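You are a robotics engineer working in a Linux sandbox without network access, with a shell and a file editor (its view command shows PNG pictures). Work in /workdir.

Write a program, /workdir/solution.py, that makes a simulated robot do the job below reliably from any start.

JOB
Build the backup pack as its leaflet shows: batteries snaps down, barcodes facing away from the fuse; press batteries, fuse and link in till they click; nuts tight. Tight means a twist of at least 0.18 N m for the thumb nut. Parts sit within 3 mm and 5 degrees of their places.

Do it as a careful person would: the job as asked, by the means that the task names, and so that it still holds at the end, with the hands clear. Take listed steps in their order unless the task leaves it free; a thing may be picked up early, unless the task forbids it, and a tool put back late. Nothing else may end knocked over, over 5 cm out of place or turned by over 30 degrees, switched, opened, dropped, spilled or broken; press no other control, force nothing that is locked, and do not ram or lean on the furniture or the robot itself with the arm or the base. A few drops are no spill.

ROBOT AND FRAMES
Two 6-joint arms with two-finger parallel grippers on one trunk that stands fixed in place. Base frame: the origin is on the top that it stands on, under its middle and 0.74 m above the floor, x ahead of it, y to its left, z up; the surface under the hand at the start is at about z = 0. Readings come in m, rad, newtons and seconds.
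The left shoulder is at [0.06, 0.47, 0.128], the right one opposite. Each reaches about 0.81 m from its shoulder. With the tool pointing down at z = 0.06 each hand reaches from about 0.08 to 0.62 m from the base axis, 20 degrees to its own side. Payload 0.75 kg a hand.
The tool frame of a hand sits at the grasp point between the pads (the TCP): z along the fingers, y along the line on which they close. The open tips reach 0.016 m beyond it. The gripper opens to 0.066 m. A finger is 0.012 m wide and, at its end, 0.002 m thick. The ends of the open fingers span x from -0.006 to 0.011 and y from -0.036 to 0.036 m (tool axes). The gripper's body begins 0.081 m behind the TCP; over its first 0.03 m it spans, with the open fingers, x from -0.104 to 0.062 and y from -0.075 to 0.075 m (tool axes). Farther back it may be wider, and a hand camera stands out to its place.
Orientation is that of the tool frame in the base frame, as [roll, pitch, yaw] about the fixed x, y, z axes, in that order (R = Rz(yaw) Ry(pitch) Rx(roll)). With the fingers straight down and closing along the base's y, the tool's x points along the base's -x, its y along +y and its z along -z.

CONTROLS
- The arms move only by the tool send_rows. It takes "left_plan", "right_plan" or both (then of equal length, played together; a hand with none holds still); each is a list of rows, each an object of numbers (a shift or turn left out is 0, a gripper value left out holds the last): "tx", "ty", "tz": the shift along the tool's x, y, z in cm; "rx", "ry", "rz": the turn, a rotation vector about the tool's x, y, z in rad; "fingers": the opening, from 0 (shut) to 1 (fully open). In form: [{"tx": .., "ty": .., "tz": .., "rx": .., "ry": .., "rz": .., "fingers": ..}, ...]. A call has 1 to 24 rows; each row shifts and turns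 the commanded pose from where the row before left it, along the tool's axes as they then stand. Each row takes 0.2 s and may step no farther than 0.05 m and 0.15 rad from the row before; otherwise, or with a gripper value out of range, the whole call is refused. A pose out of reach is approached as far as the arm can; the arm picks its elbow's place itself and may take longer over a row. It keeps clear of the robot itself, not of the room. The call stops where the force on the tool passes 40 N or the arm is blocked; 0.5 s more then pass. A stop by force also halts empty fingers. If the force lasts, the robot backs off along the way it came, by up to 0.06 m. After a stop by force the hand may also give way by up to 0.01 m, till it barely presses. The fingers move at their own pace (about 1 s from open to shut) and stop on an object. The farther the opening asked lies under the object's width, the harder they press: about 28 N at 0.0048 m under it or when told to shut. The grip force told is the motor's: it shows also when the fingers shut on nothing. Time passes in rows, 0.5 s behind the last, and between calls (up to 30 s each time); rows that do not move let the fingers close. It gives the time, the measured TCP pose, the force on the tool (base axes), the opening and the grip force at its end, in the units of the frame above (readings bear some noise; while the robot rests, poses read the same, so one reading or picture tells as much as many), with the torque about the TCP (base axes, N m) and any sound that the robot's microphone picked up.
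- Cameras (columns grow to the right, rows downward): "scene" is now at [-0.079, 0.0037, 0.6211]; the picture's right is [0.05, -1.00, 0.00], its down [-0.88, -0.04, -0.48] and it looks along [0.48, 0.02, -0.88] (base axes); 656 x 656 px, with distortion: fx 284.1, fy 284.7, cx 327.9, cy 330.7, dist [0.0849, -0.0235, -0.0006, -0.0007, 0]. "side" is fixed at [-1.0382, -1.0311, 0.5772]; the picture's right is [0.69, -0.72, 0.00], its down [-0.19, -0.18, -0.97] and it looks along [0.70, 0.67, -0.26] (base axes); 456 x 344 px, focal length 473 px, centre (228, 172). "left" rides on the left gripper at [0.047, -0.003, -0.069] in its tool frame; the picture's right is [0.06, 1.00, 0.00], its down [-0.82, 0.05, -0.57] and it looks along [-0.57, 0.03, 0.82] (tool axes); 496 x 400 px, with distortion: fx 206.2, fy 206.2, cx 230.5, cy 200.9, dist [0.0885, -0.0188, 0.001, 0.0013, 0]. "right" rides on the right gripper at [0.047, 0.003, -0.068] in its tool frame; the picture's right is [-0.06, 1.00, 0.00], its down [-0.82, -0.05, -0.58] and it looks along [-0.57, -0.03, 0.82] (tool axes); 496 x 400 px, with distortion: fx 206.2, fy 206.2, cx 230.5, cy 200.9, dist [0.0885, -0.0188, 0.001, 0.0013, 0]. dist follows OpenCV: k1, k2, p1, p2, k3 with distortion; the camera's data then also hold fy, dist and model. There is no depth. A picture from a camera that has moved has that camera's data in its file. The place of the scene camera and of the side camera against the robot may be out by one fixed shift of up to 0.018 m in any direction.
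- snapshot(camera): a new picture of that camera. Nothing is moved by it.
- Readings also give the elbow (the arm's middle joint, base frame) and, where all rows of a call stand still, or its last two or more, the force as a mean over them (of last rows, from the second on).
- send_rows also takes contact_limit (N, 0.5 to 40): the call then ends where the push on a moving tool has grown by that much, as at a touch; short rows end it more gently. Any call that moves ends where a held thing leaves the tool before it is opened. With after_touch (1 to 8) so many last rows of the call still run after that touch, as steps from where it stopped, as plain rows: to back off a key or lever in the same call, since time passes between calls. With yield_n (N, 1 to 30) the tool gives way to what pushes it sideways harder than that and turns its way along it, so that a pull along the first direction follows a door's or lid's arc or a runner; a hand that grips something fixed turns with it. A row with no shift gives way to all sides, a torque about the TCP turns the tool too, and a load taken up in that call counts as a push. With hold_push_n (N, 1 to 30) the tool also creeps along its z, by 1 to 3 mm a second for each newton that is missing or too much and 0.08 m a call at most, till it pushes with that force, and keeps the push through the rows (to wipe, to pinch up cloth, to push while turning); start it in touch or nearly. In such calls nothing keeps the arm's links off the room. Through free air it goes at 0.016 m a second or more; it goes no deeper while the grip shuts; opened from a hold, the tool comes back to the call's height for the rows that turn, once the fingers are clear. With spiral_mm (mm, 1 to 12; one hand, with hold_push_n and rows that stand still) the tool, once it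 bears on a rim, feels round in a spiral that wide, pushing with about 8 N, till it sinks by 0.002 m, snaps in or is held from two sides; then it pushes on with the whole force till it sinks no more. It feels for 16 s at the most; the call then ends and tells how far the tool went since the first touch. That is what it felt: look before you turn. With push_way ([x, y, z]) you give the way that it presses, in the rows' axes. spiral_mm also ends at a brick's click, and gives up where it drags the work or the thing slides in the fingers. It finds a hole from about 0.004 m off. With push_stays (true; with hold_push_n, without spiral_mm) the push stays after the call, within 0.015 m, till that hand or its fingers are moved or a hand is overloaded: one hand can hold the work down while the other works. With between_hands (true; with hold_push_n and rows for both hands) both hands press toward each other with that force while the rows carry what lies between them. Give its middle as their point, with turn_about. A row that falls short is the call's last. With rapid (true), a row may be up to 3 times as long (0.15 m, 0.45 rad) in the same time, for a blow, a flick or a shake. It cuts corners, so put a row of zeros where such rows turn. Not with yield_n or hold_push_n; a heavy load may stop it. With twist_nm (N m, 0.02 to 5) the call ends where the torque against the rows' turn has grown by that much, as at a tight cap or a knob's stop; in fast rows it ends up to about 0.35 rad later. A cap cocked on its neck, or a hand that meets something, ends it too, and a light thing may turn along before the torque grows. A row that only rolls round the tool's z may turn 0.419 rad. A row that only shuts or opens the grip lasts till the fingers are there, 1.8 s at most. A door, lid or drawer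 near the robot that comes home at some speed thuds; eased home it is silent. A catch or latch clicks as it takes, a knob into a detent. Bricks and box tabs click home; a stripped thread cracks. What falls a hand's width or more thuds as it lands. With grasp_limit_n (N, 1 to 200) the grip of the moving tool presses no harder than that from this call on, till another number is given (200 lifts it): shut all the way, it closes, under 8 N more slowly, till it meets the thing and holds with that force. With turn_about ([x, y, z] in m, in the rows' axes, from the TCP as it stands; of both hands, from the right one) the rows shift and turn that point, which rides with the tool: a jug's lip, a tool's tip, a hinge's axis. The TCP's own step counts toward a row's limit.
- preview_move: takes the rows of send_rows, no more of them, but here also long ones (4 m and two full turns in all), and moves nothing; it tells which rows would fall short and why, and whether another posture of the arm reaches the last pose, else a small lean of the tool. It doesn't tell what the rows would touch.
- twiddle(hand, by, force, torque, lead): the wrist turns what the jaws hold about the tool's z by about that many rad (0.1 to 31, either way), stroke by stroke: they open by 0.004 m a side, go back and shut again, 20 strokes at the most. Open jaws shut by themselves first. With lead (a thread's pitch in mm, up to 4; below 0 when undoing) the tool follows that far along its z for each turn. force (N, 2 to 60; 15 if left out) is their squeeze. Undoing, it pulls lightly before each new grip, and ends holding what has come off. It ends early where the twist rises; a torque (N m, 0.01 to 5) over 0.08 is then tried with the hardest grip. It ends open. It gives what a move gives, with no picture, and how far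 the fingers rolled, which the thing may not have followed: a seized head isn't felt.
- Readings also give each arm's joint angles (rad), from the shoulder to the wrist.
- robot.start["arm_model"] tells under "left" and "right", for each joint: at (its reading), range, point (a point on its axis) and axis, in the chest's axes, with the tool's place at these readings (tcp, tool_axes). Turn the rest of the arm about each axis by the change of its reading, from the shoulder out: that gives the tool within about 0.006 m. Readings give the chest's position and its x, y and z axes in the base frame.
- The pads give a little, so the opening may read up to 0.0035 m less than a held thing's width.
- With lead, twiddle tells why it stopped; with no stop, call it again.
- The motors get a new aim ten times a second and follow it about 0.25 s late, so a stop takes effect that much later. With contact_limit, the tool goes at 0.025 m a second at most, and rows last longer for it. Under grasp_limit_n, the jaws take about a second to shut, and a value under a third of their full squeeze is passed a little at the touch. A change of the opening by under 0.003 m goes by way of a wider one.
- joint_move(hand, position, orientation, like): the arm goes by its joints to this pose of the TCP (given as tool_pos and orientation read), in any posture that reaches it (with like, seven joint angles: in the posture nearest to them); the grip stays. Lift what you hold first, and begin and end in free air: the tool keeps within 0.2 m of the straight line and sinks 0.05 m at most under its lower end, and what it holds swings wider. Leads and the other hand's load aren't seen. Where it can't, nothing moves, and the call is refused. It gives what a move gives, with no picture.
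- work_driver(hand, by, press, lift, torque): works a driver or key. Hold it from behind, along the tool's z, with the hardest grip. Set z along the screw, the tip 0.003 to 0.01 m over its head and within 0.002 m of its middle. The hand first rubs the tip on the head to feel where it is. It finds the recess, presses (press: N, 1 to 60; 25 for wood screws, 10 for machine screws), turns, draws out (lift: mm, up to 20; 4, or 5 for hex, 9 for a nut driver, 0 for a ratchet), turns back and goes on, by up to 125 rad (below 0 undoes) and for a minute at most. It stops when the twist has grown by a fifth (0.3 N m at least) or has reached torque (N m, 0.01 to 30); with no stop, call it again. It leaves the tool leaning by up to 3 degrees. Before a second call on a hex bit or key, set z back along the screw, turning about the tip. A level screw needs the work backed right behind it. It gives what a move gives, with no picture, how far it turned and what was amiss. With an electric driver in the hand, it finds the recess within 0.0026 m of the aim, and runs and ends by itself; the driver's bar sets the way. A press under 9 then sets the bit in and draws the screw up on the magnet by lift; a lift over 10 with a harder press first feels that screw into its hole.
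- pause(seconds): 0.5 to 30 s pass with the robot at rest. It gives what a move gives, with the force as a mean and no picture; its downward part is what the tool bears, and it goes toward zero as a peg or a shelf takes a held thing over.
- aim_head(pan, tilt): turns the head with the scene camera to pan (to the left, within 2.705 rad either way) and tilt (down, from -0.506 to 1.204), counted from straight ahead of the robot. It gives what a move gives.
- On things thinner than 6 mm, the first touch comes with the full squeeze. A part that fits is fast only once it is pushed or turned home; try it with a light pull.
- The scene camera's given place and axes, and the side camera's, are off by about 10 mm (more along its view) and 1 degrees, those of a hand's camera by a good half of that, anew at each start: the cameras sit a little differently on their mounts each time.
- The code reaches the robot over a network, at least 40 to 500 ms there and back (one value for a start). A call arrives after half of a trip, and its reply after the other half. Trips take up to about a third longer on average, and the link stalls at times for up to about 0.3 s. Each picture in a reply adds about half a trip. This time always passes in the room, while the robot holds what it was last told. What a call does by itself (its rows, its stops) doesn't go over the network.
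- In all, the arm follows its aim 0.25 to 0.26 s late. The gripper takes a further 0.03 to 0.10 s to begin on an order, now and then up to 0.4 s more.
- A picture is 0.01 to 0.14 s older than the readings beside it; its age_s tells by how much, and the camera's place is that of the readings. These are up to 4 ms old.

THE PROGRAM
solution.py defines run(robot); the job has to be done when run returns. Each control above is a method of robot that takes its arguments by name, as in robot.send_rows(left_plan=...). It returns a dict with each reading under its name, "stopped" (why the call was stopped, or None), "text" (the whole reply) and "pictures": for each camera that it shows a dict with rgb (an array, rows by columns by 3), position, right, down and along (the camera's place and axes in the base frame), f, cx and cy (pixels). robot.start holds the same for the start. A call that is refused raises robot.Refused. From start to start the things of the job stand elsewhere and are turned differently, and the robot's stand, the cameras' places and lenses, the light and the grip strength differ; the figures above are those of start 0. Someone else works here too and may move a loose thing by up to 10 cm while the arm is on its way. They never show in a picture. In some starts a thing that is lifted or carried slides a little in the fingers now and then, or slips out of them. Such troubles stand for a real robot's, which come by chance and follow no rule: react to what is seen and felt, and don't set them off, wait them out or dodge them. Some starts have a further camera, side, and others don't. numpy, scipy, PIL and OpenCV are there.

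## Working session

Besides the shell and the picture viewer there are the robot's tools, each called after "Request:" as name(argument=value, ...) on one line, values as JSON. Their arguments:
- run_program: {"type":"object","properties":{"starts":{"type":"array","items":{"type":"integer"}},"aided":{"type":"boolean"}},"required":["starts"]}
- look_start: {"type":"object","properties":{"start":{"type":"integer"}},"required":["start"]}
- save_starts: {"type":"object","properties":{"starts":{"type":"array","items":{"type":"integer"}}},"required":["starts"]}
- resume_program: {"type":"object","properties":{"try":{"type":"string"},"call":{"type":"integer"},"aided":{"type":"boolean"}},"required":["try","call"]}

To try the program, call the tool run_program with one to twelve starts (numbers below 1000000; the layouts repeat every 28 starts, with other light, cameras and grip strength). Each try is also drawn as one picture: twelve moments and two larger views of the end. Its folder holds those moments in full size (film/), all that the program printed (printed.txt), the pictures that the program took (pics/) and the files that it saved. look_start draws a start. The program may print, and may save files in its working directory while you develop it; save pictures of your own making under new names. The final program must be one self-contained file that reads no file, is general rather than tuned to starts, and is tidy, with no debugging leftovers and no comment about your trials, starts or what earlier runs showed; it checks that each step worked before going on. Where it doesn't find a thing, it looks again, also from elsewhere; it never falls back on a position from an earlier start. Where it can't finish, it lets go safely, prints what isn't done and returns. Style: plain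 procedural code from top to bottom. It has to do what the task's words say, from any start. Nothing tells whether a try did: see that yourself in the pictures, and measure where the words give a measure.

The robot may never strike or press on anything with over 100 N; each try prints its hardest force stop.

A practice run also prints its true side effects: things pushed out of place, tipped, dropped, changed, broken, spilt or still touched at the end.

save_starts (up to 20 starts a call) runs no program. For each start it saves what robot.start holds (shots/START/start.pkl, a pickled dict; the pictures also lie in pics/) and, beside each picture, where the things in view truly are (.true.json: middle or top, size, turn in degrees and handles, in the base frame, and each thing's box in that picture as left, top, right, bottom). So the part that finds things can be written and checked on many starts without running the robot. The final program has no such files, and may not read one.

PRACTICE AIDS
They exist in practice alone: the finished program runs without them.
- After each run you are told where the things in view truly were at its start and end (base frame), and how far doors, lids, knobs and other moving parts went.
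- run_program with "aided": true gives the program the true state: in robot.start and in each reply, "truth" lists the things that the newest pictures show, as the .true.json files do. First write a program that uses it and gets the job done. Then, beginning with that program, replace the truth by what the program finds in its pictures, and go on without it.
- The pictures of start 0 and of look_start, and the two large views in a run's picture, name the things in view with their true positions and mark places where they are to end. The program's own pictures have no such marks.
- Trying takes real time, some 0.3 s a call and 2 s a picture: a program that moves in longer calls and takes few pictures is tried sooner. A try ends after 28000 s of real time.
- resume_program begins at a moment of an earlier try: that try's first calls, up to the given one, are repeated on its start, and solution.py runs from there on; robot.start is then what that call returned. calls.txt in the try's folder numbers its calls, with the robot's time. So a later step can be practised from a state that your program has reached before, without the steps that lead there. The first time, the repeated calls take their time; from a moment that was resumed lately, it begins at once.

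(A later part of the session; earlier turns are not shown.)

```bash
cd /workdir/src; cat h_look.py i_plan.py
```

```text
# ---------------------------------------------------------------- what the cameras tell

def place_of(world, part):
    return world[part['on']] @ part['at']


def solids_of(world, stand, but=None):
    """A stand with the parts that are on it, in its own frame."""
    return STANDS[stand] + [solid for part in world['parts'] if part['on'] == stand and part is not but
                            for solid in placed(part['at'], PARTS[part['kind']])]


def surroundings(world, but=None):
    return [solid for stand in STANDS for solid in placed(world[stand], solids_of(world, stand, but))]


def scene_view(robot):
    return view_of(robot.snapshot(camera='scene')['pictures']['scene'])


def find_stand(view, world, stand, around, radius):
    """A stand's pose from the scene camera, or None."""
    T, share, _ = search(view, around, solids_of(world, stand), spread(30, 30, 15, 0.7, 0.7, 10),
                         radius=radius, yaws=range(-42, 43, 7), tries=6)
    log('stand', stand, share, T[:3, 3] / MM, yaw_of(T) / DEG, view=view, T=T, solids=solids_of(world, stand))
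    if share < 0.35:
        return None
    eye = view['camera'][:3, 3]
    return pose((eye + (T[:3, 3] - eye) * eye[2] / (eye[2] - T[2, 3])) * [1, 1, 0], (0, 0, yaw_of(T)))


def calibrate(arm):
    """Finds how the hand's camera sits on its mount."""
    views = []
    for opening in (0.025, FULL_OPENING, 0.035, 0.055, 0.015, 0.045):
        grip(arm, opening)
        views.append(view_of(arm['robot'].snapshot(camera=arm['hand'])['pictures'][arm['hand']], arm['width']))
        if len(views) % 2 == 0:
            arm['mount'], share = fit_mount(views[-2:], inv(arm['read']) @ views[-1]['camera'])
            log('calibrate', share)
            if share > 0.7:
                return
    raise Trouble(f"the {arm['hand']} camera does not show its fingers")


def align(arm, view):
    """Sets a hand's picture where the hand is now known to be."""
    view['camera'] = tool(arm) @ arm['mount']
    part = arm['held']
    if part:
        view['held'] = [dict(solid, colour='held') for solid in placed(tool(arm) @ part['at'], PARTS[part['kind']])]


def hand_view(arm):
    view = view_of(arm['robot'].snapshot(camera=arm['hand'])['pictures'][arm['hand']], arm['width'])
    hide_fingers(view, arm['mount'])
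    align(arm, view)
    return view


def nearest_fix(arm, stand, T):
    """The fix that was taken in the pose most like T, and how unlike that was (m)."""
    ranked = [(np.linalg.norm((fix['tool'] - T)[:3, 3]) + 0.1 * np.linalg.norm(gap(fix['tool'], T)[3:])
               + 0.4 * (fix['stand'] != stand) + 0.0005 * age, fix) for age, fix in enumerate(arm['fixes'][::-1])]
    return min(ranked, key=lambda r: r[0], default=(1.0, arm['fix']))[::-1]


def sight_stand(arm, view, world, stand):
    """Puts the arm's reading right from its picture of a stand. Returns whether the stand was seen."""
    pivot = world[stand].copy()
    pivot[:3, 3] = tool(arm)[:3, 3]
    solids = placed(inv(pivot) @ world[stand], solids_of(world, stand))
    unlike = nearest_fix(arm, stand, tool(arm))[1]
    T, share, count = pivot, 0.0, 0
    if unlike < 0.4:
        T, share, count = fit_near(view, pivot, solids, spread(2, 2, 1.2, 0.7, 0.7, 0.7) * max(1, unlike / 0.12))
    if share < 0.68:
        found = search(view, pivot, solids, spread(15, 15, 8, 3, 3, 4), radius=0.04)
        if found[1] > share + 0.05 and found[2] > count:
            T, share, count = found
    log('sight', stand, share, count, gap(pivot, T) / spread(1, 1, 1, 1, 1, 1), 'unlike', unlike, view=view, T=T, solids=solids)
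    if share < 0.45 or count < 45 or np.linalg.norm(gap(pivot, T)[3:5]) > 10 * DEG:
        return False
    shift = gap(pivot, T)
    if unlike < 0.4 and (np.linalg.norm(shift[:2]) > 0.015 or abs(shift[5]) > 5 * DEG):
        moved = pivot @ pose((shift[0], shift[1], 0), (0, 0, shift[5]))
        world[stand] = moved @ inv(pivot) @ world[stand]
        pivot = moved
    true = pivot @ inv(T) @ tool(arm)
    arm['fix'] = dict(stand=stand, tool=true, shift=(true - arm['read'])[:3, 3],
                      skew=true[:3, :3] @ arm['read'][:3, :3].T)
    arm['fixes'].append(arm['fix'])
    align(arm, view)
    return True


def sight_part(view, world, part, sigma):
    """Refines the pose of a part that is not held from a hand's picture. Returns whether it was seen."""
    kind, others = part['kind'], surroundings(world, part)
    middle = pose(carry(place_of(world, part), [PARTS[kind][0]['middle']])[0])
    solids = placed(inv(middle) @ place_of(world, part), PARTS[kind])
    T, share, count = fit_near(view, middle, solids, sigma, others)
    seen = T @ inv(middle) @ place_of(world, part)
    match = colour_match([view], seen, kind, others) if kind != 'plate' else share
    log('part', kind, share, count, match, gap(middle, T) / spread(1, 1, 1, 1, 1, 1), view=view, T=T, solids=solids, others=others)
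    if share < 0.35 or count < 10 or match < 0.45:
        return False
    part['at'] = inv(world[part['on']]) @ seen
    return True


def fit_held(view, pads, solids):
    """Where a part is that was grasped at the pads: still there, or slid down between them and perhaps tipped."""
    T, share, count = fit([view], pads, solids, spread(0.8, 0.4, 0.3, 0.5, 0.3, 0.7), reaches=(5, 3, 2, 2))
    down = unit(-pads[2, :3] * [1, 0, 1])
    for way in (np.array([0, 0, 1]), down)[:2 if abs(down[0]) > 0.1 else 1]:
        for slide, tip in product(range(0, 19, 3), (0, 5, -5)):
            start = pads @ pose(way * slide * MM, (0, tip * DEG, 0))
            found = fit([view], start, solids, spread(0.5, 0.4, 2, 0.5, 1.5, 0.7), reaches=(5, 3, 2, 2))
            moved = gap(pads, found[0]) / spread(1, 1, 1, 1, 1, 1)
            rating = found[1] - 0.05 - 0.015 * np.sum(np.cross(moved[:3], way) ** 2) - 0.002 * moved[4] ** 2
            if rating > share and found[2] > 0.6 * count and moved[:3] @ way > -1:
                T, share, count = found[0], rating, found[2]
    return T, share, count


def sight_held(arm, view):
    """Finds how the part sits between the pads. Returns whether it was seen."""
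    part, pads = arm['held'], tool(arm) @ PADS
    solids = placed(inv(PADS) @ part['grasped at'], PARTS[part['kind']])
    T, share, count = fit_held(dict(view, held=[]), pads, solids)
    log('held', part['kind'], share, count, gap(pads, T) / spread(1, 1, 1, 1, 1, 1), view=dict(view, held=[]), T=T, solids=solids)
    if share < 0.4:
        return False
    part['at'] = inv(tool(arm)) @ T @ inv(PADS) @ part['grasped at']
    align(arm, view)
    return True


def faces_camera(camera, T):
    """How squarely a battery's side with the barcode faces a camera (below 0: its other side does)."""
    return unit(carry(inv(T @ at(z=30)), [camera[:3, 3]]))[0, 1]


def barcode_vote(view, T, others):
    """1 where a picture shows that a battery at T has its barcode along y, -1 where it has not, else 0.

    The barcode's label is black on white, and so is far less teal than the side below it.
    """
    facing, eye = faces_camera(view['camera'], T), view['camera'][:3, 3]
    tints = []
    for low, high in ((31, 37), (19, 25)):
        x, z = np.meshgrid(np.linspace(-7, 7, 15), np.linspace(low, high, 5))
        points = carry(T, np.c_[x.ravel(), np.full(x.size, np.sign(facing) * 8.5), z.ravel()] * MM)
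        pixels = pixels_of(view, np.eye(4), points)
        unhidden = first_hits(view, unit(points - eye), others)[1] > np.linalg.norm(points - eye, axis=1)
        pixels = pixels[in_sight(view, pixels) & unhidden]
        if abs(facing) < 0.25 or len(pixels) < 45:
            return 0
        red, green, blue = sample(view['rgb'], pixels).mean(0)
        tints.append(1 - 2 * red / (green + blue))
    log('barcode', facing, np.array(tints), tints[0] / tints[1])
    if tints[1] < 0.1 or 0.25 < tints[0] / tints[1] < 0.45:
        return 0
    return int(np.sign(facing) * np.sign(0.35 - tints[0] / tints[1]))


# ---------------------------------------------------------------- choosing a hand and a grasp

CLEAR_HEIGHT = 0.105
STEEPEST_LEAN = 54 * DEG
# Ways to hold a part: the axis along which the fingers close, its width there, a cost,
# and places for the pads (mm aside and up), the better ones first.
GRIPS = {
    'battery': [(0, 26.1, 0, [(0, 33), (0, 40), (0, 26), (0, 14)]),
                (1, 16.9, 0.7, [(0, 33), (0, 40), (8, 39), (-8, 39), (0, 26), (0, 14)]),
                (2, 48.5, 2, [(0, 24)])],
    'plate': [(0, 59.6, 0, [(0, 12)]), (1, 13.5, 1.5, [(0, 12), (15, 12), (-15, 12)])],
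    'nut': [(0, 27, 0, [(0, 7.5), (0, 10)]), (2, 14.9, 2, [(0, 7.5)])],
    'fuse': [(1, 13.9, 0, [(0, 21), (0, 27), (9, 25), (-9, 25)]), (0, 32, 0.5, [(0, 21), (0, 27)]),
             (2, 34, 2, [(0, 17)])],
    'link': [(0, 22, 0, [(0, 22), (0, 29)]), (2, 37, 2, [(0, 18.5)])],
}
# How far the fingertips go past the pads' height, how much wider than the part they open (mm), and a cost.
MANNERS = [(3, 10, 0), (3, 6, 1.5), (-1.5, 7, 2.5)]
# The grasp in which a nut turns on the tool's own axis.
TURNING_GRASP = hand_at(0, 0, 3.5) @ at(3)
# Flat spots on the stands where a part can be put down and grasped anew (mm).
SPOTS = {'base': [(3, -44, DECK), (80, -40, DECK), (-82, -40, DECK)],
         'battery board': [(x, -52, BOARD_TOP) for x in (-60, 0, 60)],
         'parts board': [(0, 33, BOARD_TOP), (-77, 33, BOARD_TOP), (45, -32, BOARD_TOP)]}
COST_OF_A_CARRY = 5.0


def grasps_of(kind):
    """All grasps of a kind of part, each with the tool's pose in the part's frame."""
    grasps = []
    for yaw in range(0, 360, 45 if kind in ROUND else 180):
        if kind == 'nut':
            grasps.append((at(yaw=yaw) @ TURNING_GRASP, 27, 37, 0, True))
        for axis, width, cost, pads in GRIPS[kind]:
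            closing = [np.eye(4), about(2, np.pi / 2), about(1, np.pi / 2)][axis]
            for (rank, (aside, up)), (depth, spare, extra) in product(enumerate(pads), MANNERS):
                grasps += [(at(aside, 0, up) @ closing @ hand_at(0, 0, 0, yaw, lean) @ at(z=depth), width,
                            min(width + spare, FULL_OPENING / MM), cost + 0.4 * rank + abs(aside) / 3 + extra, kind != 'nut')
                           for lean in np.arange(-180, 180, 7.5) if axis < 2 or yaw % 180 == 0]
    poses, widths, openings, costs, for_seat = (np.array(column) for column in zip(*grasps))
    free = clearance(hand_points(poses, openings * MM), PARTS[kind], 0.005).min(1) > 0.002
    return dict(at=poses[free], width=widths[free] * MM, opening=openings[free] * MM, cost=costs[free],
                for_seat=for_seat[free])


GRASPS = {kind: grasps_of(kind) for kind in PARTS}


def backed(T, height):
    """Tool poses drawn up by a height, between the fingers' planes."""
    up = np.array([0, 0, 1]) - T[..., :3, 1] * T[..., 2:3, 1]
    T = T.copy()
    T[..., :3, 3] += up / up[..., 2:] * np.asarray(height)[..., None]
    return T


def aloft(T, load=1.0):
    """Tool poses drawn up till the hand, and a load whose lowest point is at that height, clear everything."""
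    lowest = np.minimum(hand_points(T, FULL_OPENING)[..., 2].min(-1), load)
    return backed(T, np.maximum(CLEAR_HEIGHT - lowest, 0))


def corners_of(kind, T):
    return np.concatenate([solid['points'] + sign * solid['edge'] * np.array([0, 0, 1])
                           for solid in placed(T, PARTS[kind][:2] + PARTS[kind][-1:]) for sign in (1, -1)])


def lean_of(T):
    return np.arccos(np.clip(-T[..., 2, 2], -1, 1))


def hand_costs(arm, stand, goals, openings, solids, load=1.0, spare=0.0):
    """How hard it is to bring a hand down to each of some poses (inf where it can't be done)."""
    costs = np.full(len(goals), np.inf)
    fix = nearest_fix(arm, stand, pose(goals[:, :3, 3].mean(0)) @ at(yaw=-90) @ DOWN)[0]
    which = np.flatnonzero((lean_of(goals) < STEEPEST_LEAN) & (np.abs(goals[:, 2, 1]) < 0.5)
                           & (np.linalg.norm(wrist_of(arm['hand'], as_read(fix, goals)), axis=1) < EASY_REACH))
    if len(which) == 0:
        return costs
    margin = np.minimum(*(leeway(arm['hand'], as_read(fix, T)) for T in (goals[which], aloft(goals[which], load))))
    which, margin = (values[margin > -0.006] for values in (which, margin))
    free = np.full(len(which), 0.01)
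    for height in (0, 0.012, 0.03, 0.06):
        if len(which) == 0:
            return costs
        points = hand_points(backed(goals[which], height), openings[which])
        free = np.minimum(free, np.minimum(clearance(points, solids, 0.01 + spare), points[..., 2]).min(1) - spare)
        which, margin, free = (values[free > 0.001] for values in (which, margin, free))
    costs[which] = ((lean_of(goals[which]) / (35 * DEG)) ** 2 + (goals[which, 2, 1] / 0.25) ** 2
                    + 3 * np.exp(-margin / 0.005) + 3 * np.exp((0.001 - free) / 0.0015))
    return costs


def rests_for(world, part, solids, lying):
    """Free places on the stands where a part can stand, or lie on a side."""
    kind = part['kind']
    if kind == 'plate':
        return [dict(stand='parts board', at=STOCK['parts board'][0][1] @ at(yaw=yaw), seat=False, cost=0.0)
                for yaw in (0, 180) if not lying]
    turns = [about(0, np.pi / 2), about(0, -np.pi / 2)][:1 if kind != 'battery' else 2] if lying else [np.eye(4)]
    rests = []
    for stand, turn in product(SPOTS, turns):
        T = turn @ inv(MIDDLES[kind])
        T = raised(T, -corners_of(kind, T)[:, 2].min() + (lying and kind == 'battery') * 0.0019)
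        for spot, yaw in product(SPOTS[stand], range(0, 360, 45)):
            rest = at(*spot, yaw) @ T
            points = corners_of(kind, world[stand] @ rest) + [0, 0, 0.004]
            points = np.concatenate([points, (points + points.mean(0)) / 2])
            if clearance(points, solids, 0.005).min() > 0.0035:
                rests.append(dict(stand=stand, at=rest, seat=False, cost=0.0))
    return rests


def seats_for(part, seat):
    """A seat, and the same one turned where the part is alike that way round."""
    step = 45 if part['kind'] in ROUND else 360 if part['kind'] == 'battery' else 180
    return [dict(stand='base', at=seat @ at(yaw=yaw), seat=True, cost=1.5 * (yaw != 0 and part['kind'] != 'nut'))
            for yaw in range(0, 360, step)]


def grasp_costs(arm, world, part, place, solids):
    """For each grasp of a part, how hard it is to take it from a place or put it there."""
    grasps = GRASPS[part['kind']]
    T = world[place['stand']] @ place['at']
    goals = T @ grasps['at']
    costs = hand_costs(arm, place['stand'], goals, grasps['opening'], solids, corners_of(part['kind'], T)[:, 2].min())
    if place['seat']:
        costs += np.where(grasps['for_seat'], 1.5 * (lean_of(goals) / (30 * DEG)) ** 4 + 0.2 * goals[:, 0, 0], np.inf)
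    for hand, failed in part['failures']:
        unlike = np.linalg.norm((goals - failed)[:, :3] * [0.04, 0.04, 0.04, 1], axis=(1, 2))
        costs += 5 * (hand == arm['hand']) * np.exp(-(unlike / 0.02) ** 2)
    return costs + grasps['cost'] / 2 + place['cost']


def plan(world, arms, part, seat):
    """The first carry of the easiest way to get a part to its seat: the arm, the grasp and where it goes.

    Where one grasp can't do it, the way leads over rests at which the part is grasped anew.
    """
    solids = surroundings(world, part)
    places = [dict(stand=part['on'], at=part['at'], seat=False, cost=0.0)] + seats_for(part, seat)
    costs = np.zeros((0, len(arms) * len(GRASPS[part['kind']]['at'])), np.float32)
    for lying, good_enough in ((None, 13), (False, 27), (True, np.inf)):
        if lying is not None:
            places += rests_for(world, part, solids, lying)
        added = [np.concatenate([grasp_costs(arm, world, part, place, solids) for arm in arms])
                 for place in places[len(costs):]]
        costs = np.concatenate([costs, np.reshape(added, (-1, costs.shape[1]))], dtype=np.float32)
        carries = np.array([(costs[:, np.isfinite(row)] + row[np.isfinite(row)]).min(1, initial=np.inf) for row in costs])
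        carries += COST_OF_A_CARRY
        to_go = np.where([place['seat'] for place in places], 0, np.inf)
        for _ in range(4):
            to_go = np.minimum(to_go, (carries + to_go).min(1))
        if to_go[0] < good_enough:
            break
    else:
        return None
    goal = np.argmin(carries[0] + to_go)
    arm, k = divmod(np.argmin(costs[0] + costs[goal]), costs.shape[1] // len(arms))
    grasp = {name: values[k] for name, values in GRASPS[part['kind']].items()}
    log('plan', part['kind'], arms[arm]['hand'], 'total', to_go[0], 'first', carries[0, goal], places[goal]['stand'], 'SEAT' if places[goal]['seat'] else 'rest', places[goal]['at'][:3, 3] / MM, 'w', grasp['width'] / MM, grasp['opening'] / MM, 'tip', (grasp['at'] @ FINGERTIPS)[:3, 3] / MM, 'lean', lean_of(place_of(world, part) @ grasp['at']) / DEG, lean_of(places[goal]['at'] @ grasp['at']) / DEG)
    return arms[arm], grasp, places[goal]


def viewpoints(world, arms, stand, spot, count):
    """An arm, and poses in which its camera looks at a spot from different sides."""
    poses = [pose(spot) @ at(yaw=yaw_of(world[stand]) / DEG + yaw) @ hand_at(0, -back, 0, 0, lean)
             for yaw in range(0, 360, 30) for back in (35, 10, 60) for lean in (0, 15, -15, 30, -30)]
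    poses = aloft(np.array(poses))
    eyes = (poses @ arms[0]['mount'])[:, :3, 3]
    sights = unit(spot - eyes)
    askew = np.arccos(np.sum(sights * (poses @ arms[0]['mount'])[:, :3, 2], 1))
    solids = surroundings(world)
    options = []
    for arm in arms:
        costs = hand_costs(arm, stand, poses, np.full(len(poses), FULL_OPENING), solids, spare=0.006)
        costs += (askew / (25 * DEG)) ** 4 + ((np.arccos(-sights[:, 2]) - 25 * DEG) / (12 * DEG)) ** 2
        costs += 0.3 * (1 + poses[:, :3, 0] @ world[stand][:3, 1])
        chosen, total = [], 0.0
        while len(chosen) < count and np.isfinite(costs.min()):
            k = np.argmin(costs)
            chosen.append(poses[k])
            total += costs[k] - 20
            costs += 8 * np.exp(-(np.linalg.norm(sights - sights[k], axis=1) / 0.35) ** 2)
        options.append((total, arm, chosen))
    return min(options, key=lambda option: option[0])[1:]
```

```bash
cd /workdir/src; cat j_handle.py
```

```text
# ---------------------------------------------------------------- getting about

# Halfway between the robot's pole and the far side of the stands, where the hand has room to turn.
OPEN_LINE = 0.18


def highest(arm, T):
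    """The pose over T in which the hand and its load clear everything, or the highest that the arm reaches."""
    part = arm['held']
    top = aloft(T, corners_of(part['kind'], T @ part['at'])[:, 2].min() if part else 1.0)
    ladder = np.array([T + share * (top - T) for share in np.linspace(1, 0, 16)])
    return ladder[np.argmax(np.minimum(leeway(arm['hand'], as_read(arm['fix'], ladder)), -0.008))]


def in_the_open(arm, T):
    """An upright pose beside T with room all round, the wrist rolled as at T."""
    side = SIDE[arm['hand']]
    via = pose((OPEN_LINE, -side * np.clip(-side * T[1, 3], 0.02, 0.28), T[2, 3])) @ DOWN
    rolls = side * inverse(arm['hand'], as_read(arm['fix'], np.array([via, T])))[:, 5]
    return highest(arm, via @ about(2, rolls[1] - rolls[0]))


def route(arm, world, start, end):
    """Poses that lead from start to end at a safe height, clear of the robot's body and of the leaflet."""
    leaflet = placed(world['leaflet'], STANDS['leaflet']) if 'leaflet' in world else []
    ways = []
    for vias in ([], [end], [start], [start, end]):
        goals = [start] + [in_the_open(arm, T) for T in vias] + [end]
        line = line_through(dict(arm, read=as_read(arm['fix'], start)), goals[1:], 0.02)
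        free = clearance(hand_points(as_true(arm['fix'], line), FULL_OPENING), leaflet, 0.03).min(1) - 0.012
        margins = np.minimum(leeway(arm['hand'], line), free)
        ways.append((margins.min() - min(margins[0], margins[-1], 0.004), goals))
        if ways[-1][0] > -0.002:
            break
    if len(ways) > 1: log('detour', [round(w[0] * 1000, 1) for w in ways])
    return max(ways, key=lambda way: way[0])[1]


def travel(arm, world, stand, goal, opening=None, down=True):
    """Takes the tool up and across to over a pose near a stand, and down to it if asked."""
    up = highest(arm, tool(arm))
    if not arm['aim known']:
        move(arm, up, stride=0.02, push=0)
        regain_aim(arm)
    up = as_read(arm['fix'], up)
    arm['fix'] = nearest_fix(arm, stand, goal)[0]
    goals = route(arm, world, as_true(arm['fix'], up), highest(arm, goal))
    if not move(arm, *goals, *([goal] if down else []), opening=opening):
        if np.linalg.norm((tool(arm) - (goal if down else goals[-1]))[:3, 3]) > 0.015:
            raise Trouble(f"the {arm['hand']} hand can't get to its place by the {stand}")


def park(arm, world):
    """Takes a hand out to its own side, clear of the work and of the scene camera's view."""
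    if not arm['parked']:
        rest = pose((0.22, -0.34 * SIDE[arm['hand']], 0)) @ hand_at(0, 0, 150, -90)
        for _ in range(3):
            try:
                travel(arm, world, 'table', rest)
                break
            except Trouble as trouble:
                print(trouble)
        arm['parked'] = True


def take_turn(arm, world):
    """Parks the other arm, so that this one has the room to itself."""
    for other in world['arms']:
        if other is not arm:
            park(other, world)


def hover(arm, world, stand, goal, first, opening=None):
    """One step toward a pose from which to look. Where the readings' error isn't known yet, it stays high."""
    if first or np.linalg.norm(gap(goal, tool(arm))[:3]) > 0.012:
        travel(arm, world, stand, goal, opening, down=not first or nearest_fix(arm, stand, goal)[1] < 0.11)
    else:
        move(arm, goal, stride=0.015)


def off_by(arm, goal):
    """How far the tool is from a pose, with its tilt counted in."""
    return np.linalg.norm((tool(arm) - goal)[:3, 3] * [1, 1, 0.5]) + 0.1 * np.linalg.norm(gap(goal, tool(arm))[3:])


def height_over(arm, goal):
    return (tool(arm) - goal)[2, 3]


# ---------------------------------------------------------------- picking and placing

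NEAR_ITS_PLACE = spread(2.5, 2.5, 0.4, 1.2, 1.2, 3.5)
# How high above its seat a part first meets it, and how much deeper it is surely in.
RIMS = {'battery': (0.0118, 0.0026), 'fuse': (0.0099, 0.003), 'link': (0.012, 0.003),
        'plate': (0.015, 0.005), 'nut': (0.010, 0.0022)}
DITHER = [(0, 0), (0, 0), (1.3, 0), (-1.3, 0), (0, 1.3), (0, -1.3)]


def lose(world, part, why):
    part.update(near=place_of(world, part)[:3, 3], on=None)
    raise Trouble(f"the {part['kind']} {why}")


def check_barcode(view, world, part):
    """Adds what a picture shows of a battery's barcode to what is known. Returns whether that still holds."""
    if part['kind'] != 'battery':
        return True
    vote = barcode_vote(view, place_of(world, part), surroundings(world, part))
    part['votes'] += vote
    if part['votes'] < 0:
        part.update(at=part['at'] @ at(yaw=180), votes=1)
    return vote >= 0


def over_top(world, part, goal):
    """How far the tool must be drawn up from a pose for its fingertips to clear a part."""
    return max(corners_of(part['kind'], place_of(world, part))[:, 2].max() - hand_points(goal, 0.0)[:, 2].min(), 0)


def pick(arm, world, part, grasp):
    """Shuts the fingers on a part."""
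    stand = part['on']
    goal = place_of(world, part) @ grasp['at']
    above = over_top(world, part, goal)
    for attempt in range(5):
        hover(arm, world, stand, backed(goal, above + 0.016), attempt == 0, grasp['opening'])
        view = hand_view(arm)
        sure = sight_stand(arm, view, world, stand)
        seen = sight_part(view, world, part, NEAR_ITS_PLACE * (1 if sure else np.array([2.5, 2.5, 2, 1, 1, 1])))
        goal = place_of(world, part) @ grasp['at']
        if off_by(arm, backed(goal, above + 0.016)) < 0.006 and (seen or attempt > 1):
            break
    if not seen:
        lose(world, part, 'is not where it was')
    if not check_barcode(view, world, part):
        raise Trouble("the battery's barcode is not where it was thought to be")
    part['failures'].append((arm['hand'], goal))
    settle(arm, backed(goal, above + 0.003), max((grasp['opening'] - grasp['width']) / 2 - 0.0025, 0.0015))
    move(arm, goal, stride=0.008, push=0)
    log('at grasp', gap(goal, tool(arm)) / spread(1, 1, 1, 1, 1, 1), arm['force'])
    if np.linalg.norm(gap(goal @ PADS, tool(arm) @ PADS)[:3]) > 0.0055:
        raise Trouble(f"the fingers do not get round the {part['kind']}")
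    grip(arm, 0)
    log('gripped', arm['width'] * 1000, gap(goal, tool(arm)) / spread(1, 1, 1, 1, 1, 1), arm['force'])
    if not -0.0035 < arm['width'] - grasp['width'] < 0.002:
        grip(arm, grasp['opening'])
        lose(world, part, 'was not between the fingers')
    miss = gap(goal @ PADS, tool(arm) @ PADS) * [1, 0, 1, 0, 1, 0]
    held_at = PADS @ inv(pose(miss[:3], miss[3:])) @ inv(grasp['at'] @ PADS)
    part.update({'on': 'hand', 'at': held_at, 'grasped at': held_at, 'width': arm['width'], 'opening': grasp['opening']})
    part['failures'].pop()
    arm['held'] = part


def line_up(arm, world, place, rim, within, aside=(0, 0)):
    """Brings the held part to just above where it first meets its place. Returns the tool's pose at the place."""
    part, stand = arm['held'], place['stand']
    goal = world[stand] @ place['at'] @ inv(part['at'])
    for attempt in range(5):
        hover(arm, world, stand, raised(goal, rim + 0.013), attempt == 0 and off_by(arm, raised(goal, rim + 0.013)) > 0.012)
        view = hand_view(arm)
        seen = sight_held(arm, view)
        if not sight_stand(arm, view, world, stand):
            raise Trouble(f'the {stand} is not in sight')
        goal = world[stand] @ place['at'] @ inv(part['at'])
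        if off_by(arm, raised(goal, rim + 0.013)) < 0.005 and (seen or attempt > 1):
            break
    if not seen and place['seat']:
        raise Trouble(f"the {part['kind']} does not sit as expected in the fingers")
    along = unit(np.cross(goal[:3, 1], (0, 0, 1)))
    goal = pose((aside[0] * along + aside[1] * goal[:3, 1]) * MM) @ goal
    settle(arm, raised(goal, rim + 0.0025), within, stride=0.005)
    return goal


def let_go(arm, world, place):
    """Opens the fingers on a part that stands in a place, and draws them up clear of it."""
    part = arm['held']
    move(arm, tool(arm), push=0)
    arm['held'] = None
    part.update(on=place['stand'], at=place['at'])
    grip(arm, min(part['opening'], part['width'] + 0.009))
    move(arm, backed(tool(arm), over_top(world, part, tool(arm)) + 0.014), stride=0.012, push=0)


def put_down(arm, world, place):
    goal = line_up(arm, world, place, 0.008, 0.002)
    move(arm, raised(goal, -0.001), stride=0.004, push=1.5)
    log('put down', gap(world[place['stand']] @ place['at'], tool(arm) @ arm['held']['at']) / spread(1, 1, 1, 1, 1, 1), arm['force'])
    let_go(arm, world, place)


def enter(arm, world, place):
    """Gets the held part over the rim of its seat. Returns the tool's pose at the seat."""
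    part = arm['held']
    rim, depth = RIMS[part['kind']]
    for aside in DITHER:
        goal = line_up(arm, world, place, rim, 0.0011, aside)
        move(arm, raised(goal, rim - depth - 0.0035), stride=0.003, push=0.1)
        log('entered', part['kind'], gap(world['base'] @ place['at'], tool(arm) @ part['at']) / spread(1, 1, 1, 1, 1, 1), arm['force'], truth_of(arm, part))
        if height_over(arm, goal) > rim - depth and part['kind'] != 'nut':
            send(arm, [{}] * 3, hold_push_n=5, spiral_mm=5, push_way=(-tool(arm)[2, :3]).tolist())
            lose_aim(arm)
            log('spiral', gap(world['base'] @ place['at'], tool(arm) @ part['at']) / spread(1, 1, 1, 1, 1, 1), arm['force'])
        if height_over(arm, goal) <= rim - depth and np.linalg.norm((tool(arm) - goal)[:2, 3]) < 0.008:
            return goal
        move(arm, raised(tool(arm), rim + 0.01 - height_over(arm, goal)), stride=0.008, push=0)
        if not arm['aim known']:
            regain_aim(arm)
    raise Trouble(f"the {part['kind']} does not go into its place")


def clicked(arm):
    return 'snap' in arm['heard'] or 'click' in arm['heard']


def press_home(arm, world, place, goal):
    """Presses the held part into its socket till it clicks, and lets go."""
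    part = arm['held']
    for force in (13, 19, 25):
        if not clicked(arm):
            move(arm, raised(tool(arm), -max(height_over(arm, goal), 0)), stride=0.004, push=force)
            log('pressed', force, gap(world['base'] @ place['at'], tool(arm) @ part['at']) / spread(1, 1, 1, 1, 1, 1), arm['force'], arm['heard'])
    part['clicked'] = part['clicked'] or clicked(arm)
    let_go(arm, world, place)
    if not part['clicked']:
        part['jammed'] = True
        lose(world, part, 'has not clicked')


def lay_on(arm, world, place, goal):
    """Lowers the held plate along the studs till it lies on the batteries, and lets go."""
    move(arm, raised(tool(arm), -height_over(arm, goal)), stride=0.003, push=3)
    log('down', gap(world['base'] @ place['at'], tool(arm) @ arm['held']['at']) / spread(1, 1, 1, 1, 1, 1), arm['force'])
    if height_over(arm, goal) > 0.003:
        raise Trouble('the plate does not go down the studs')
    let_go(arm, world, place)


# ---------------------------------------------------------------- the thumb nuts

STROKE = 2.85
PITCH = 0.001
NUT_OPENING = 0.038
# Well above the 0.18 N m that count as tight.
TIGHTENING_TWIST = 0.3


def rolled(arm, T):
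    """T, turned round its own z as the tool now is."""
    return T @ about(2, yaw_of(inv(T) @ tool(arm)))


def sight_nut(arm, world, nut):
    """With the hand above a nut on its stud, finds how high the nut is over its seat."""
    view = hand_view(arm)
    if not (sight_stand(arm, view, world, 'base') and sight_part(view, world, nut, spread(0.4, 0.4, 2.5, 1, 1, 1))):
        lose(world, nut, 'is not on its stud')
    log('nut at', nut['at'][:3, 3] / MM, truth_of(arm, nut))
    return nut['at'][2, 3] - NUT_SEAT * MM


def screw_down(arm, world, place):
    """Runs the held nut down its stud with a light grip, and tightens it slowly with the full one.

    It is tight once the twist has stopped two strokes in a row, and it is seen to lie on the plate.
    """
    nut, side = arm['held'], SIDE[arm['hand']]
    seat = world['base'] @ place['at']
    axis = seat @ at(yaw=round(yaw_of(inv(seat) @ tool(arm) @ inv(DOWN)) / DEG)) @ TURNING_GRASP
    height = (tool(arm) @ nut['at'] - seat)[2, 3]
    arm['held'], stops = None, 0
    rest_at(arm, tool(arm))
    for stroke in range(18):
        nut.update(on='base', at=raised(place['at'], height))
        nearly = height < 0.0019
        grip(arm, 0, grasp_limit_n=200 if nearly else 10)
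        gripped, begin = arm['width'] > 0.022, side * arm['joints'][5]
        free = gripped and roll_to(arm, STROKE, *((0.1, TIGHTENING_TWIST) if nearly else (0.41, 0.12)))
        height = max(height - PITCH * (side * arm['joints'][5] - begin) / (2 * np.pi), 0)
        stops = stops + 1 if gripped and nearly and not free else 0
        log('stroke', free, side * arm['joints'][5] - begin, height * 1000, (tool(arm) - axis)[:3, 3] * 1000, arm['width'] * 1000, arm['reply'][arm['hand'] + '_moment'][2])
        grip(arm, NUT_OPENING, grasp_limit_n=200)
        if not free or not arm['aim known'] or stroke == 1:
            move(arm, raised(rolled(arm, axis), height + 0.022), stride=0.01, push=0)
            regain_aim(arm)
            move(arm, raised(axis, height + 0.02), stride=0.01)
            nut['at'] = raised(place['at'], height)
            height = max(sight_nut(arm, world, nut), 0)
            if stops >= 2 and height < 0.0015:
                return
            settle(arm, raised(axis, height + 0.013), 0.0015, stride=0.006)
        if not stops or side * arm['joints'][5] > STROKE - 1.5:
            roll_to(arm, 0 if stops else -STROKE, 0.41)
        move(arm, raised(rolled(arm, axis), height - 0.001), stride=0.006, push=0)
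        rest_at(arm, raised(axis, height - 0.001))
    raise Trouble('the nut is not tight')
```

```bash
cd /workdir/src; cat k_job.py; cat ../dev/rec.py ../dev/none.py ../dev/tools.py ../dev/ov.py
```

```text
# ---------------------------------------------------------------- finding things

# Where the search for each stand begins.
SEARCH_FROM = {'base': (0.16, 0.0), 'battery board': (0.16, 0.28), 'parts board': (0.16, -0.24), 'leaflet': (0.3, 0.05)}


def survey(robot, world):
    """Parks the hands and finds the stands with the scene camera. Returns its picture."""
    for arm in world['arms']:
        park(arm, world)
    view = scene_view(robot)
    for stand, (x, y) in SEARCH_FROM.items():
        around = world.get(stand, pose((x, y, 0), (0, 0, -90 * DEG)))
        found = find_stand(view, world, stand, around, 0.13)
        if found is None:
            found = find_stand(scene_view(robot), world, stand, around, 0.25)
        if found is None and stand not in world:
            raise Trouble(f'the {stand} is not in sight')
        if found is not None and (stand not in world or np.any(np.abs(gap(around, found)) > spread(8, 8, 8, 3, 3, 3))):
            world[stand] = found
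    return view


def look_from(arm, world, stand, goal):
    """A picture from a high pose, and whether the stand in it has shown where the camera truly is."""
    take_turn(arm, world)
    travel(arm, world, stand, goal, FULL_OPENING)
    view = hand_view(arm)
    return view, sight_stand(arm, view, world, stand)


def nearest_stand(world, spot):
    return min(SPOTS, key=lambda stand: clearance(spot[None] * [1, 1, 0], placed(world[stand], STANDS[stand][:1]), 1.0)[0])


def examine(world, part, spot):
    """Looks at a spot from several sides for a lost part. Returns whether it was found."""
    stand, kind = nearest_stand(world, spot), part['kind']
    arm, goals = viewpoints(world, world['arms'], stand, spot, 4)
    looks = [look_from(arm, world, stand, goal) for goal in sorted(goals, key=lambda T: inverse(arm['hand'], T)[5])]
    views = [view for view, sure in looks if sure] or [view for view, _ in looks[:1]]
    T = locate(views, kind, surroundings(world), spot)
    if T is None:
        return False
    if kind in ROUND:
        upright = abs(T[2, 2]) > 0.995
        T = T @ about(2, -yaw_of(inv(world[stand]) @ T) * T[2, 2] if upright else -np.arctan2(T[2, 0], T[2, 1]))
    part.update(on=stand, at=inv(world[stand]) @ T, votes=0)
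    for view in views:
        check_barcode(view, world, part)
    log('FOUND', kind, stand, (T @ MIDDLES[kind])[:3, 3] / MM, T[:3, 2], truth_of(arm, part))
    return True


def new_spots(view, world, part, tried):
    """Places in a picture where a lost part may lie, the nearest to where it was lost first."""
    spots = [spot for _, spot in patches(view, part['kind'], surroundings(world))]
    spots = [spot for spot in spots if np.linalg.norm((spot - part['near'])[:2]) < 0.4
             and all(np.linalg.norm(spot - other) > 0.025 for other in tried)]
    log('spots', [(spot / MM).round() for spot in spots], view=view)
    return sorted(spots, key=lambda spot: np.linalg.norm(spot - part['near']))[:3]


def find_part(robot, world, part):
    """Looks for a lost part with the scene camera, and then over the whole place with the hands' cameras."""
    view = survey(robot, world)
    over = [part['near'] * [1, 1, 0]] + [(world[stand] @ at(x, y))[:3, 3] for stand in SPOTS
                                         for x in (-80, 80) for y in (-70, 70)]
    over.sort(key=lambda spot: np.linalg.norm(spot - part['near']))
    tried = []
    while True:
        for spot in new_spots(view, world, part, tried):
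            tried.append(spot)
            if examine(world, part, spot):
                return
        goals = []
        while over and not goals:
            stand = nearest_stand(world, over[0])
            arm, goals = viewpoints(world, world['arms'], stand, over.pop(0), 1)
        if not goals:
            raise Trouble(f"the {part['kind']} is nowhere to be seen")
        view = look_from(arm, world, stand, goals[0])[0]


def get_to_know(world):
    """Lets each hand's camera see the stands that it works on."""
    left, right = world['arms']
    for arm, stand, x in ((right, 'parts board', 0), (right, 'base', 40), (left, 'base', -30)):
        for goal in viewpoints(world, [arm], stand, (world[stand] @ at(x, 0, 30))[:3, 3], 3)[1]:
            if look_from(arm, world, stand, goal)[1]:
                break


def read_barcode(world, battery):
    """Looks at a battery till it is clear where its barcode is; reads those beside it too."""
    stand, T = battery['on'], place_of(world, battery)
    arm, goals = viewpoints(world, world['arms'], stand, (T @ MIDDLES['battery'])[:3, 3], 8)
    for goal in [goal for goal in goals if abs(faces_camera(goal @ arm['mount'], T)) > 0.28][:4]:
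        view, sure = look_from(arm, world, stand, goal)
        for part in world['parts']:
            if sure and part['on'] == stand and part['kind'] == 'battery' and part['votes'] == 0:
                if sight_part(view, world, part, NEAR_ITS_PLACE):
                    check_barcode(view, world, part)
        if battery['votes']:
            return
    lose(world, battery, 'does not show its barcode')


# ---------------------------------------------------------------- the job

ATTEMPTS = 16


def in_seat(world, part, seat):
    """Whether a part stands in its seat, though perhaps not fully home."""
    D = inv(world['base'] @ seat) @ place_of(world, part)
    rim, depth = RIMS[part['kind']]
    return (np.hypot(*D[:2, 3]) < 0.003 and D[2, 3] < rim - depth / 2 and D[2, 2] > 0.97
            and (part['kind'] in ROUND or D[0, 0] > 0.97 or (part['kind'] != 'battery' and D[0, 0] < -0.97)))


def carry_once(world, part, seat):
    """Takes a part one carry nearer to its seat. Returns whether it is in it now, fast and as it should be."""
    kind = part['kind']
    if kind == 'battery' and part['votes'] == 0:
        read_barcode(world, part)
    choice = plan(world, world['arms'], part, seat)
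    if choice is None:
        lose(world, part, 'lies where neither hand can take it')
    arm, grasp, place = choice
    take_turn(arm, world)
    begun = place['seat'] and in_seat(world, part, seat) and not part['jammed']
    pick(arm, world, part, grasp)
    arm['heard'] = ''
    if begun:
        goal = world['base'] @ place['at'] @ inv(part['at'])
    else:
        part.update(clicked=False, jammed=False)
        move(arm, backed(tool(arm), 0.022), stride=0.008, push=0)
        injected(arm, world, part, place)
        if not place['seat']:
            put_down(arm, world, place)
            return False
        goal = enter(arm, world, place)
    if kind == 'nut':
        screw_down(arm, world, place)
        return True
    (lay_on if kind == 'plate' else press_home)(arm, world, place, goal)
    view = hand_view(arm)
    if not (sight_stand(arm, view, world, 'base') and sight_part(view, world, part, spread(1, 1, 0.3, 1, 1, 1.5))):
        lose(world, part, 'is not seen in its place')
    log('SEATED', kind, gap(place['at'], part['at']) / spread(1, 1, 1, 1, 1, 1), truth_of(arm, part))
    return check_barcode(view, world, part) and in_seat(world, part, seat)


def free_hand(arm, world):
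    """Puts down what a hand holds, on the rest that is easiest to get to."""
    part = arm['held']
    solids = surroundings(world)
    rests = rests_for(world, part, solids, False) + rests_for(world, part, solids, True)
    goals = np.array([world[rest['stand']] @ rest['at'] @ inv(part['at']) for rest in rests])
    costs = hand_costs(arm, 'base', goals, np.full(len(goals), part['opening']), solids, load=0.008)
    for k in np.argsort(costs)[:3]:
        try:
            if arm['held'] and np.isfinite(costs[k]):
                put_down(arm, world, rests[k])
        except Trouble as trouble:
            print(trouble)
    if arm['held']:
        travel(arm, world, 'base', in_the_open(arm, tool(arm)))
        send(arm, rows_through(arm, [raised(arm['aim'], -0.11)]), contact_limit=6)
        arm['held'] = None
        part.update(on=None, near=tool(arm)[:3, 3])
        grip(arm, part['opening'])


def fit_part(robot, world, part, seat):
    """Gets a part into its seat, looking again and beginning anew after each mishap. Returns whether it is there."""
    for _ in range(ATTEMPTS):
        try:
            for arm in world['arms']:
                if arm['held']:
                    survey(robot, world)
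                    free_hand(arm, world)
            if part['on'] is None:
                find_part(robot, world, part)
            if carry_once(world, part, seat):
                return True
        except Trouble as trouble:
            print(trouble)
            log('TROUBLE', trouble)
            if 'nowhere' in str(trouble):
                break
    return False


def steps_of(world):
    """The leaflet's steps: what goes where on the base."""
    seats = ([('battery', at(x, y, DECK)) for x, y in SOCKETS] + [('clamp plate', at(0, STUDS[0][1], PLATE_SEAT))]
             + [('thumb nut', at(x, y, NUT_SEAT)) for x, y in STUDS]
             + [('fuse', at(*FUSE_SOCKET, DECK)), ('link', at(*LINK_SOCKET, DECK))])
    return [(name, part, seat) for part, (name, seat) in zip(world['parts'], seats)]


def get_ready(robot, world):
    survey(robot, world)
    for arm in world['arms']:
        calibrate(arm)
    get_to_know(world)


def new_world(robot):
    return dict(arms=[new_arm(robot, hand) for hand in ('left', 'right')],
                parts=[dict(kind=kind, on=stand, at=T, failures=[], votes=0, clicked=False, jammed=False)
                       for stand in STOCK for kind, T in STOCK[stand]])


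def finish(world, steps):
    for arm in world['arms']:
        try:
            if arm['held']:
                free_hand(arm, world)
        except Trouble as trouble:
            print(trouble)
        park(arm, world)
    print('Not done: ' + ', '.join(name for name, *_ in steps) if steps else 'The backup pack is built.')


def run(robot):
    world = new_world(robot)
    steps = steps_of(world)
    try:
        get_ready(robot, world)
        checkpoint(world, 'ready')
        while steps and fit_part(robot, world, *steps[0][1:]):
            steps.pop(0)
            checkpoint(world, 'step%d' % (11 - len(steps)))
    except Trouble as trouble:
        print(trouble)
    finish(world, steps)


# ---- development only: record every call ----
import pickle as _pk, os as _os, time as _time
np.set_printoptions(precision=2, suppress=True, linewidth=200)
_N = [0]
if 'injected' not in globals():
    def injected(*a): pass
def log_reply(arm, reply):
    arm['reply'] = reply; arm['force'] = np.array(reply[arm['hand'] + '_contact_force'])
def checkpoint(world, name):
    keep = [(a.pop('robot'), a.pop('reply')) for a in world['arms']]
    _pk.dump(world, open('state_%s.pkl' % name.replace(' ', '_'), 'wb'))
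    for a, (r, p) in zip(world['arms'], keep): a.update(robot=r, reply=p)
    log('CHECKPOINT', name, 'cpu %.0f' % _time.process_time())
def restore(robot, blob):
    import base64
    world = _pk.loads(base64.b64decode(blob))
    for a in world['arms']:
        a['robot'] = robot; a['reply'] = robot.start
        if a['hand'] + '_tool_pos' in robot.start: take_reading(a, robot.start)
    return world
_view_of = view_of
def view_of(picture, width=None):
    v = _view_of(picture, width); v['shot'] = picture.get('shot'); return v
def log(*a, view=None, T=None, solids=None, others=()):
    tag = ''
    if view is not None:
        _N[0] += 1; tag = '[%03d]' % _N[0]
        REC.note('view', n=_N[0], what=a, T=T, solids=_pk.dumps(solids), others=_pk.dumps(others), width=view['width'], hidden=np.packbits(view['hidden']), camera=view['camera'], held=_pk.dumps(view['held']), shot=view['shot'])
    print('%4d %6.1f' % (REC.n, REC.clock), tag, *[round(float(x), 3) if isinstance(x, (float, np.floating)) else x for x in a], file=REC.out, flush=True)
def truth_of(arm, part):
    name = dict(battery='backup battery', plate='clamp plate', nut='thumb nut', fuse='fuse carrier', link='link plug')[part['kind']]
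    c = [t for t in REC.truth if t['name'] == name]
    if not c: return ''
    t = min(c, key=lambda t: np.linalg.norm(np.array(t['centre']) - arm['read'][:3, 3]) - 0.2 * (t['tilt'] > 20))
    return 'TRUE %s yaw %s tilt %s foot %.0f' % (t['centre'], t['yaw'], t['tilt'], t['foot_top_z'][0] * 1000)
class _Rec:
    def __init__(s, robot):
        s._r = robot; s.start = robot.start; s.Refused = robot.Refused; s.log = [('start', {}, s._pack(robot.start))]; s.n = 0; s.clock = 0; s.shots = 0; s.truth = []
        s.out = open('log.txt', 'w')
    def _pack(s, r):
        r = dict(r); pics = {}
        for c, p in r.get('pictures', {}).items():
            p = dict(p); p['png'] = cv2.imencode('.jpg', p.pop('rgb'), [cv2.IMWRITE_JPEG_QUALITY, 97, cv2.IMWRITE_JPEG_SAMPLING_FACTOR, cv2.IMWRITE_JPEG_SAMPLING_FACTOR_444])[1]; pics[c] = p
        r['pictures'] = pics
        return r
    def note(s, kind, **kw):
        s.log.append(('note', dict(kw, kind=kind), {}))
    def __getattr__(s, n):
        def f(**kw):
            r = getattr(s._r, n)(**kw); s.n += 1; s.clock = r.get('clock', s.clock); s.truth = r.get('truth') or s.truth
            if n == 'snapshot':
                s.shots += 1
                for p in r['pictures'].values(): p['shot'] = s.shots
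            s.log.append((n, kw, s._pack(r)))
            extra = [l for l in r['text'].split('\n') if not l.startswith(('clock', 'left_', 'right_', 'chest', 'head pan', 'taken', 'left joints', 'right joints'))]
            if extra or r.get('stopped'): print('%4d %6.1f   >' % (s.n, s.clock), n, extra, file=s.out, flush=True)
            return r
        return f
_run = run
REC = None
def run(robot):
    global REC
    REC = _Rec(robot)
    try:
        _run(REC)
    finally:
        _pk.dump(REC.log, open('log.pkl', 'wb'))

import pickle,numpy as np,cv2,glob,sys,json,time,os
sys.path.insert(0,'/workdir/dev')
from mont import mont
np.set_printoptions(precision=2,suppress=True,linewidth=200)
def load(run):
    a,_,b=str(run).partition('_'); f=sorted(glob.glob(f'/workdir/runs/{int(a):03d}_start{b or "*"}/log.pkl'))[0]
    return pickle.load(open(f,'rb'))
def unpack(p):
    p=dict(p); p['rgb']=cv2.imdecode(p.pop('png'),1); return p
def src(names='abcdefghijklmn'):
    return '\n'.join(open(f).read() for n in names for f in sorted(glob.glob(f'/workdir/src/{n}_*.py')))
exec(compile(src(),'/workdir/tmp/all.py','exec')); open('/workdir/tmp/all.py','w').write(src())
VERBOSE=[False]
def log(*a,**k):
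    if VERBOSE[0]: print(*[round(float(x),3) if isinstance(x,(float,np.floating)) else x for x in a])
def log_reply(*a): pass
def checkpoint(*a): pass
def draw(view,items,s=2,gam=0.7,rot=None,crop=None):
    """items: (T, solids, others, colour)"""
    i=np.clip(view['rgb'][:,:,::-1]*0.5,0,1)**gam*255
    i=cv2.resize(i.astype(np.uint8),None,fx=s,fy=s,interpolation=cv2.INTER_CUBIC)
    for T,so,ot,c in items:
        m=outline(view,T,so,ot)
        if len(m['points'])==0: continue
        for u,v in (pixels_of(view,T,m['points'])+0.5)*s-0.5: cv2.circle(i,(int(round(u*8)),int(round(v*8))),6,c,-1,cv2.LINE_AA,3)
    if crop is not None: i=i[int(crop[1]*s):int(crop[3]*s),int(crop[0]*s):int(crop[2]*s)]
    return cv2.rotate(i,cv2.ROTATE_180) if (view['width'] is not None if rot is None else rot) else i
def noted(run):
    L=load(run); out={}; pic=None; pics={}
    for n,kw,r in L[1:]:
        if n=='snapshot': pic=list(r['pictures'].values())[0]; pics[len(pics)+1]=pic; truth=r.get('truth')
        if n=='note' and kw['kind']=='view': out[kw['n']]=(pics[kw['shot']] if kw.get('shot') else pic,kw,truth)
    return out
def un(x): return pickle.loads(x) if isinstance(x,bytes) else x
def view_n(N,n):
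    pic,kw,_=N[n]; v=view_of(unpack(pic),kw['width']); v['hidden']=np.unpackbits(kw['hidden'])[:v['hidden'].size].reshape(v['hidden'].shape)
    if 'camera' in kw: v['camera']=kw['camera']; v['held']=un(kw['held'])
    return v,kw['T'],un(kw['solids']),un(kw['others'])
def fresh_world():
    return dict(parts=[dict(kind=kind, on=stand, at=T) for stand in STOCK for kind, T in STOCK[stand]])
NAMES={'base':'backup pack base','battery board':'battery board','parts board':'clamp board','leaflet':'backup pack leaflet'}
"""ov.py run n1+n2 ... : overlays into tmp/m.png"""
from tools import *
N=noted(sys.argv[1]); ims=[]; s=float(os.environ.get('S',1.0)); crop=eval(os.environ.get('CROP','None'))
for a in sys.argv[2:]:
    items=[]
    for n,c in zip(a.split('+'),[(0,255,0),(255,0,255),(0,255,255),(255,255,0)]):
        v,T,so,ot=view_n(N,int(n))
        if T is not None and not os.environ.get('RAW'): items.append((T,so,ot,c))
    ims.append(draw(v,items,s=s,crop=crop))
mont(ims,'/workdir/tmp/m.png',int(os.environ.get('C',min(len(ims),2 if len(ims)==4 else 3))),sys.argv[2:])
```

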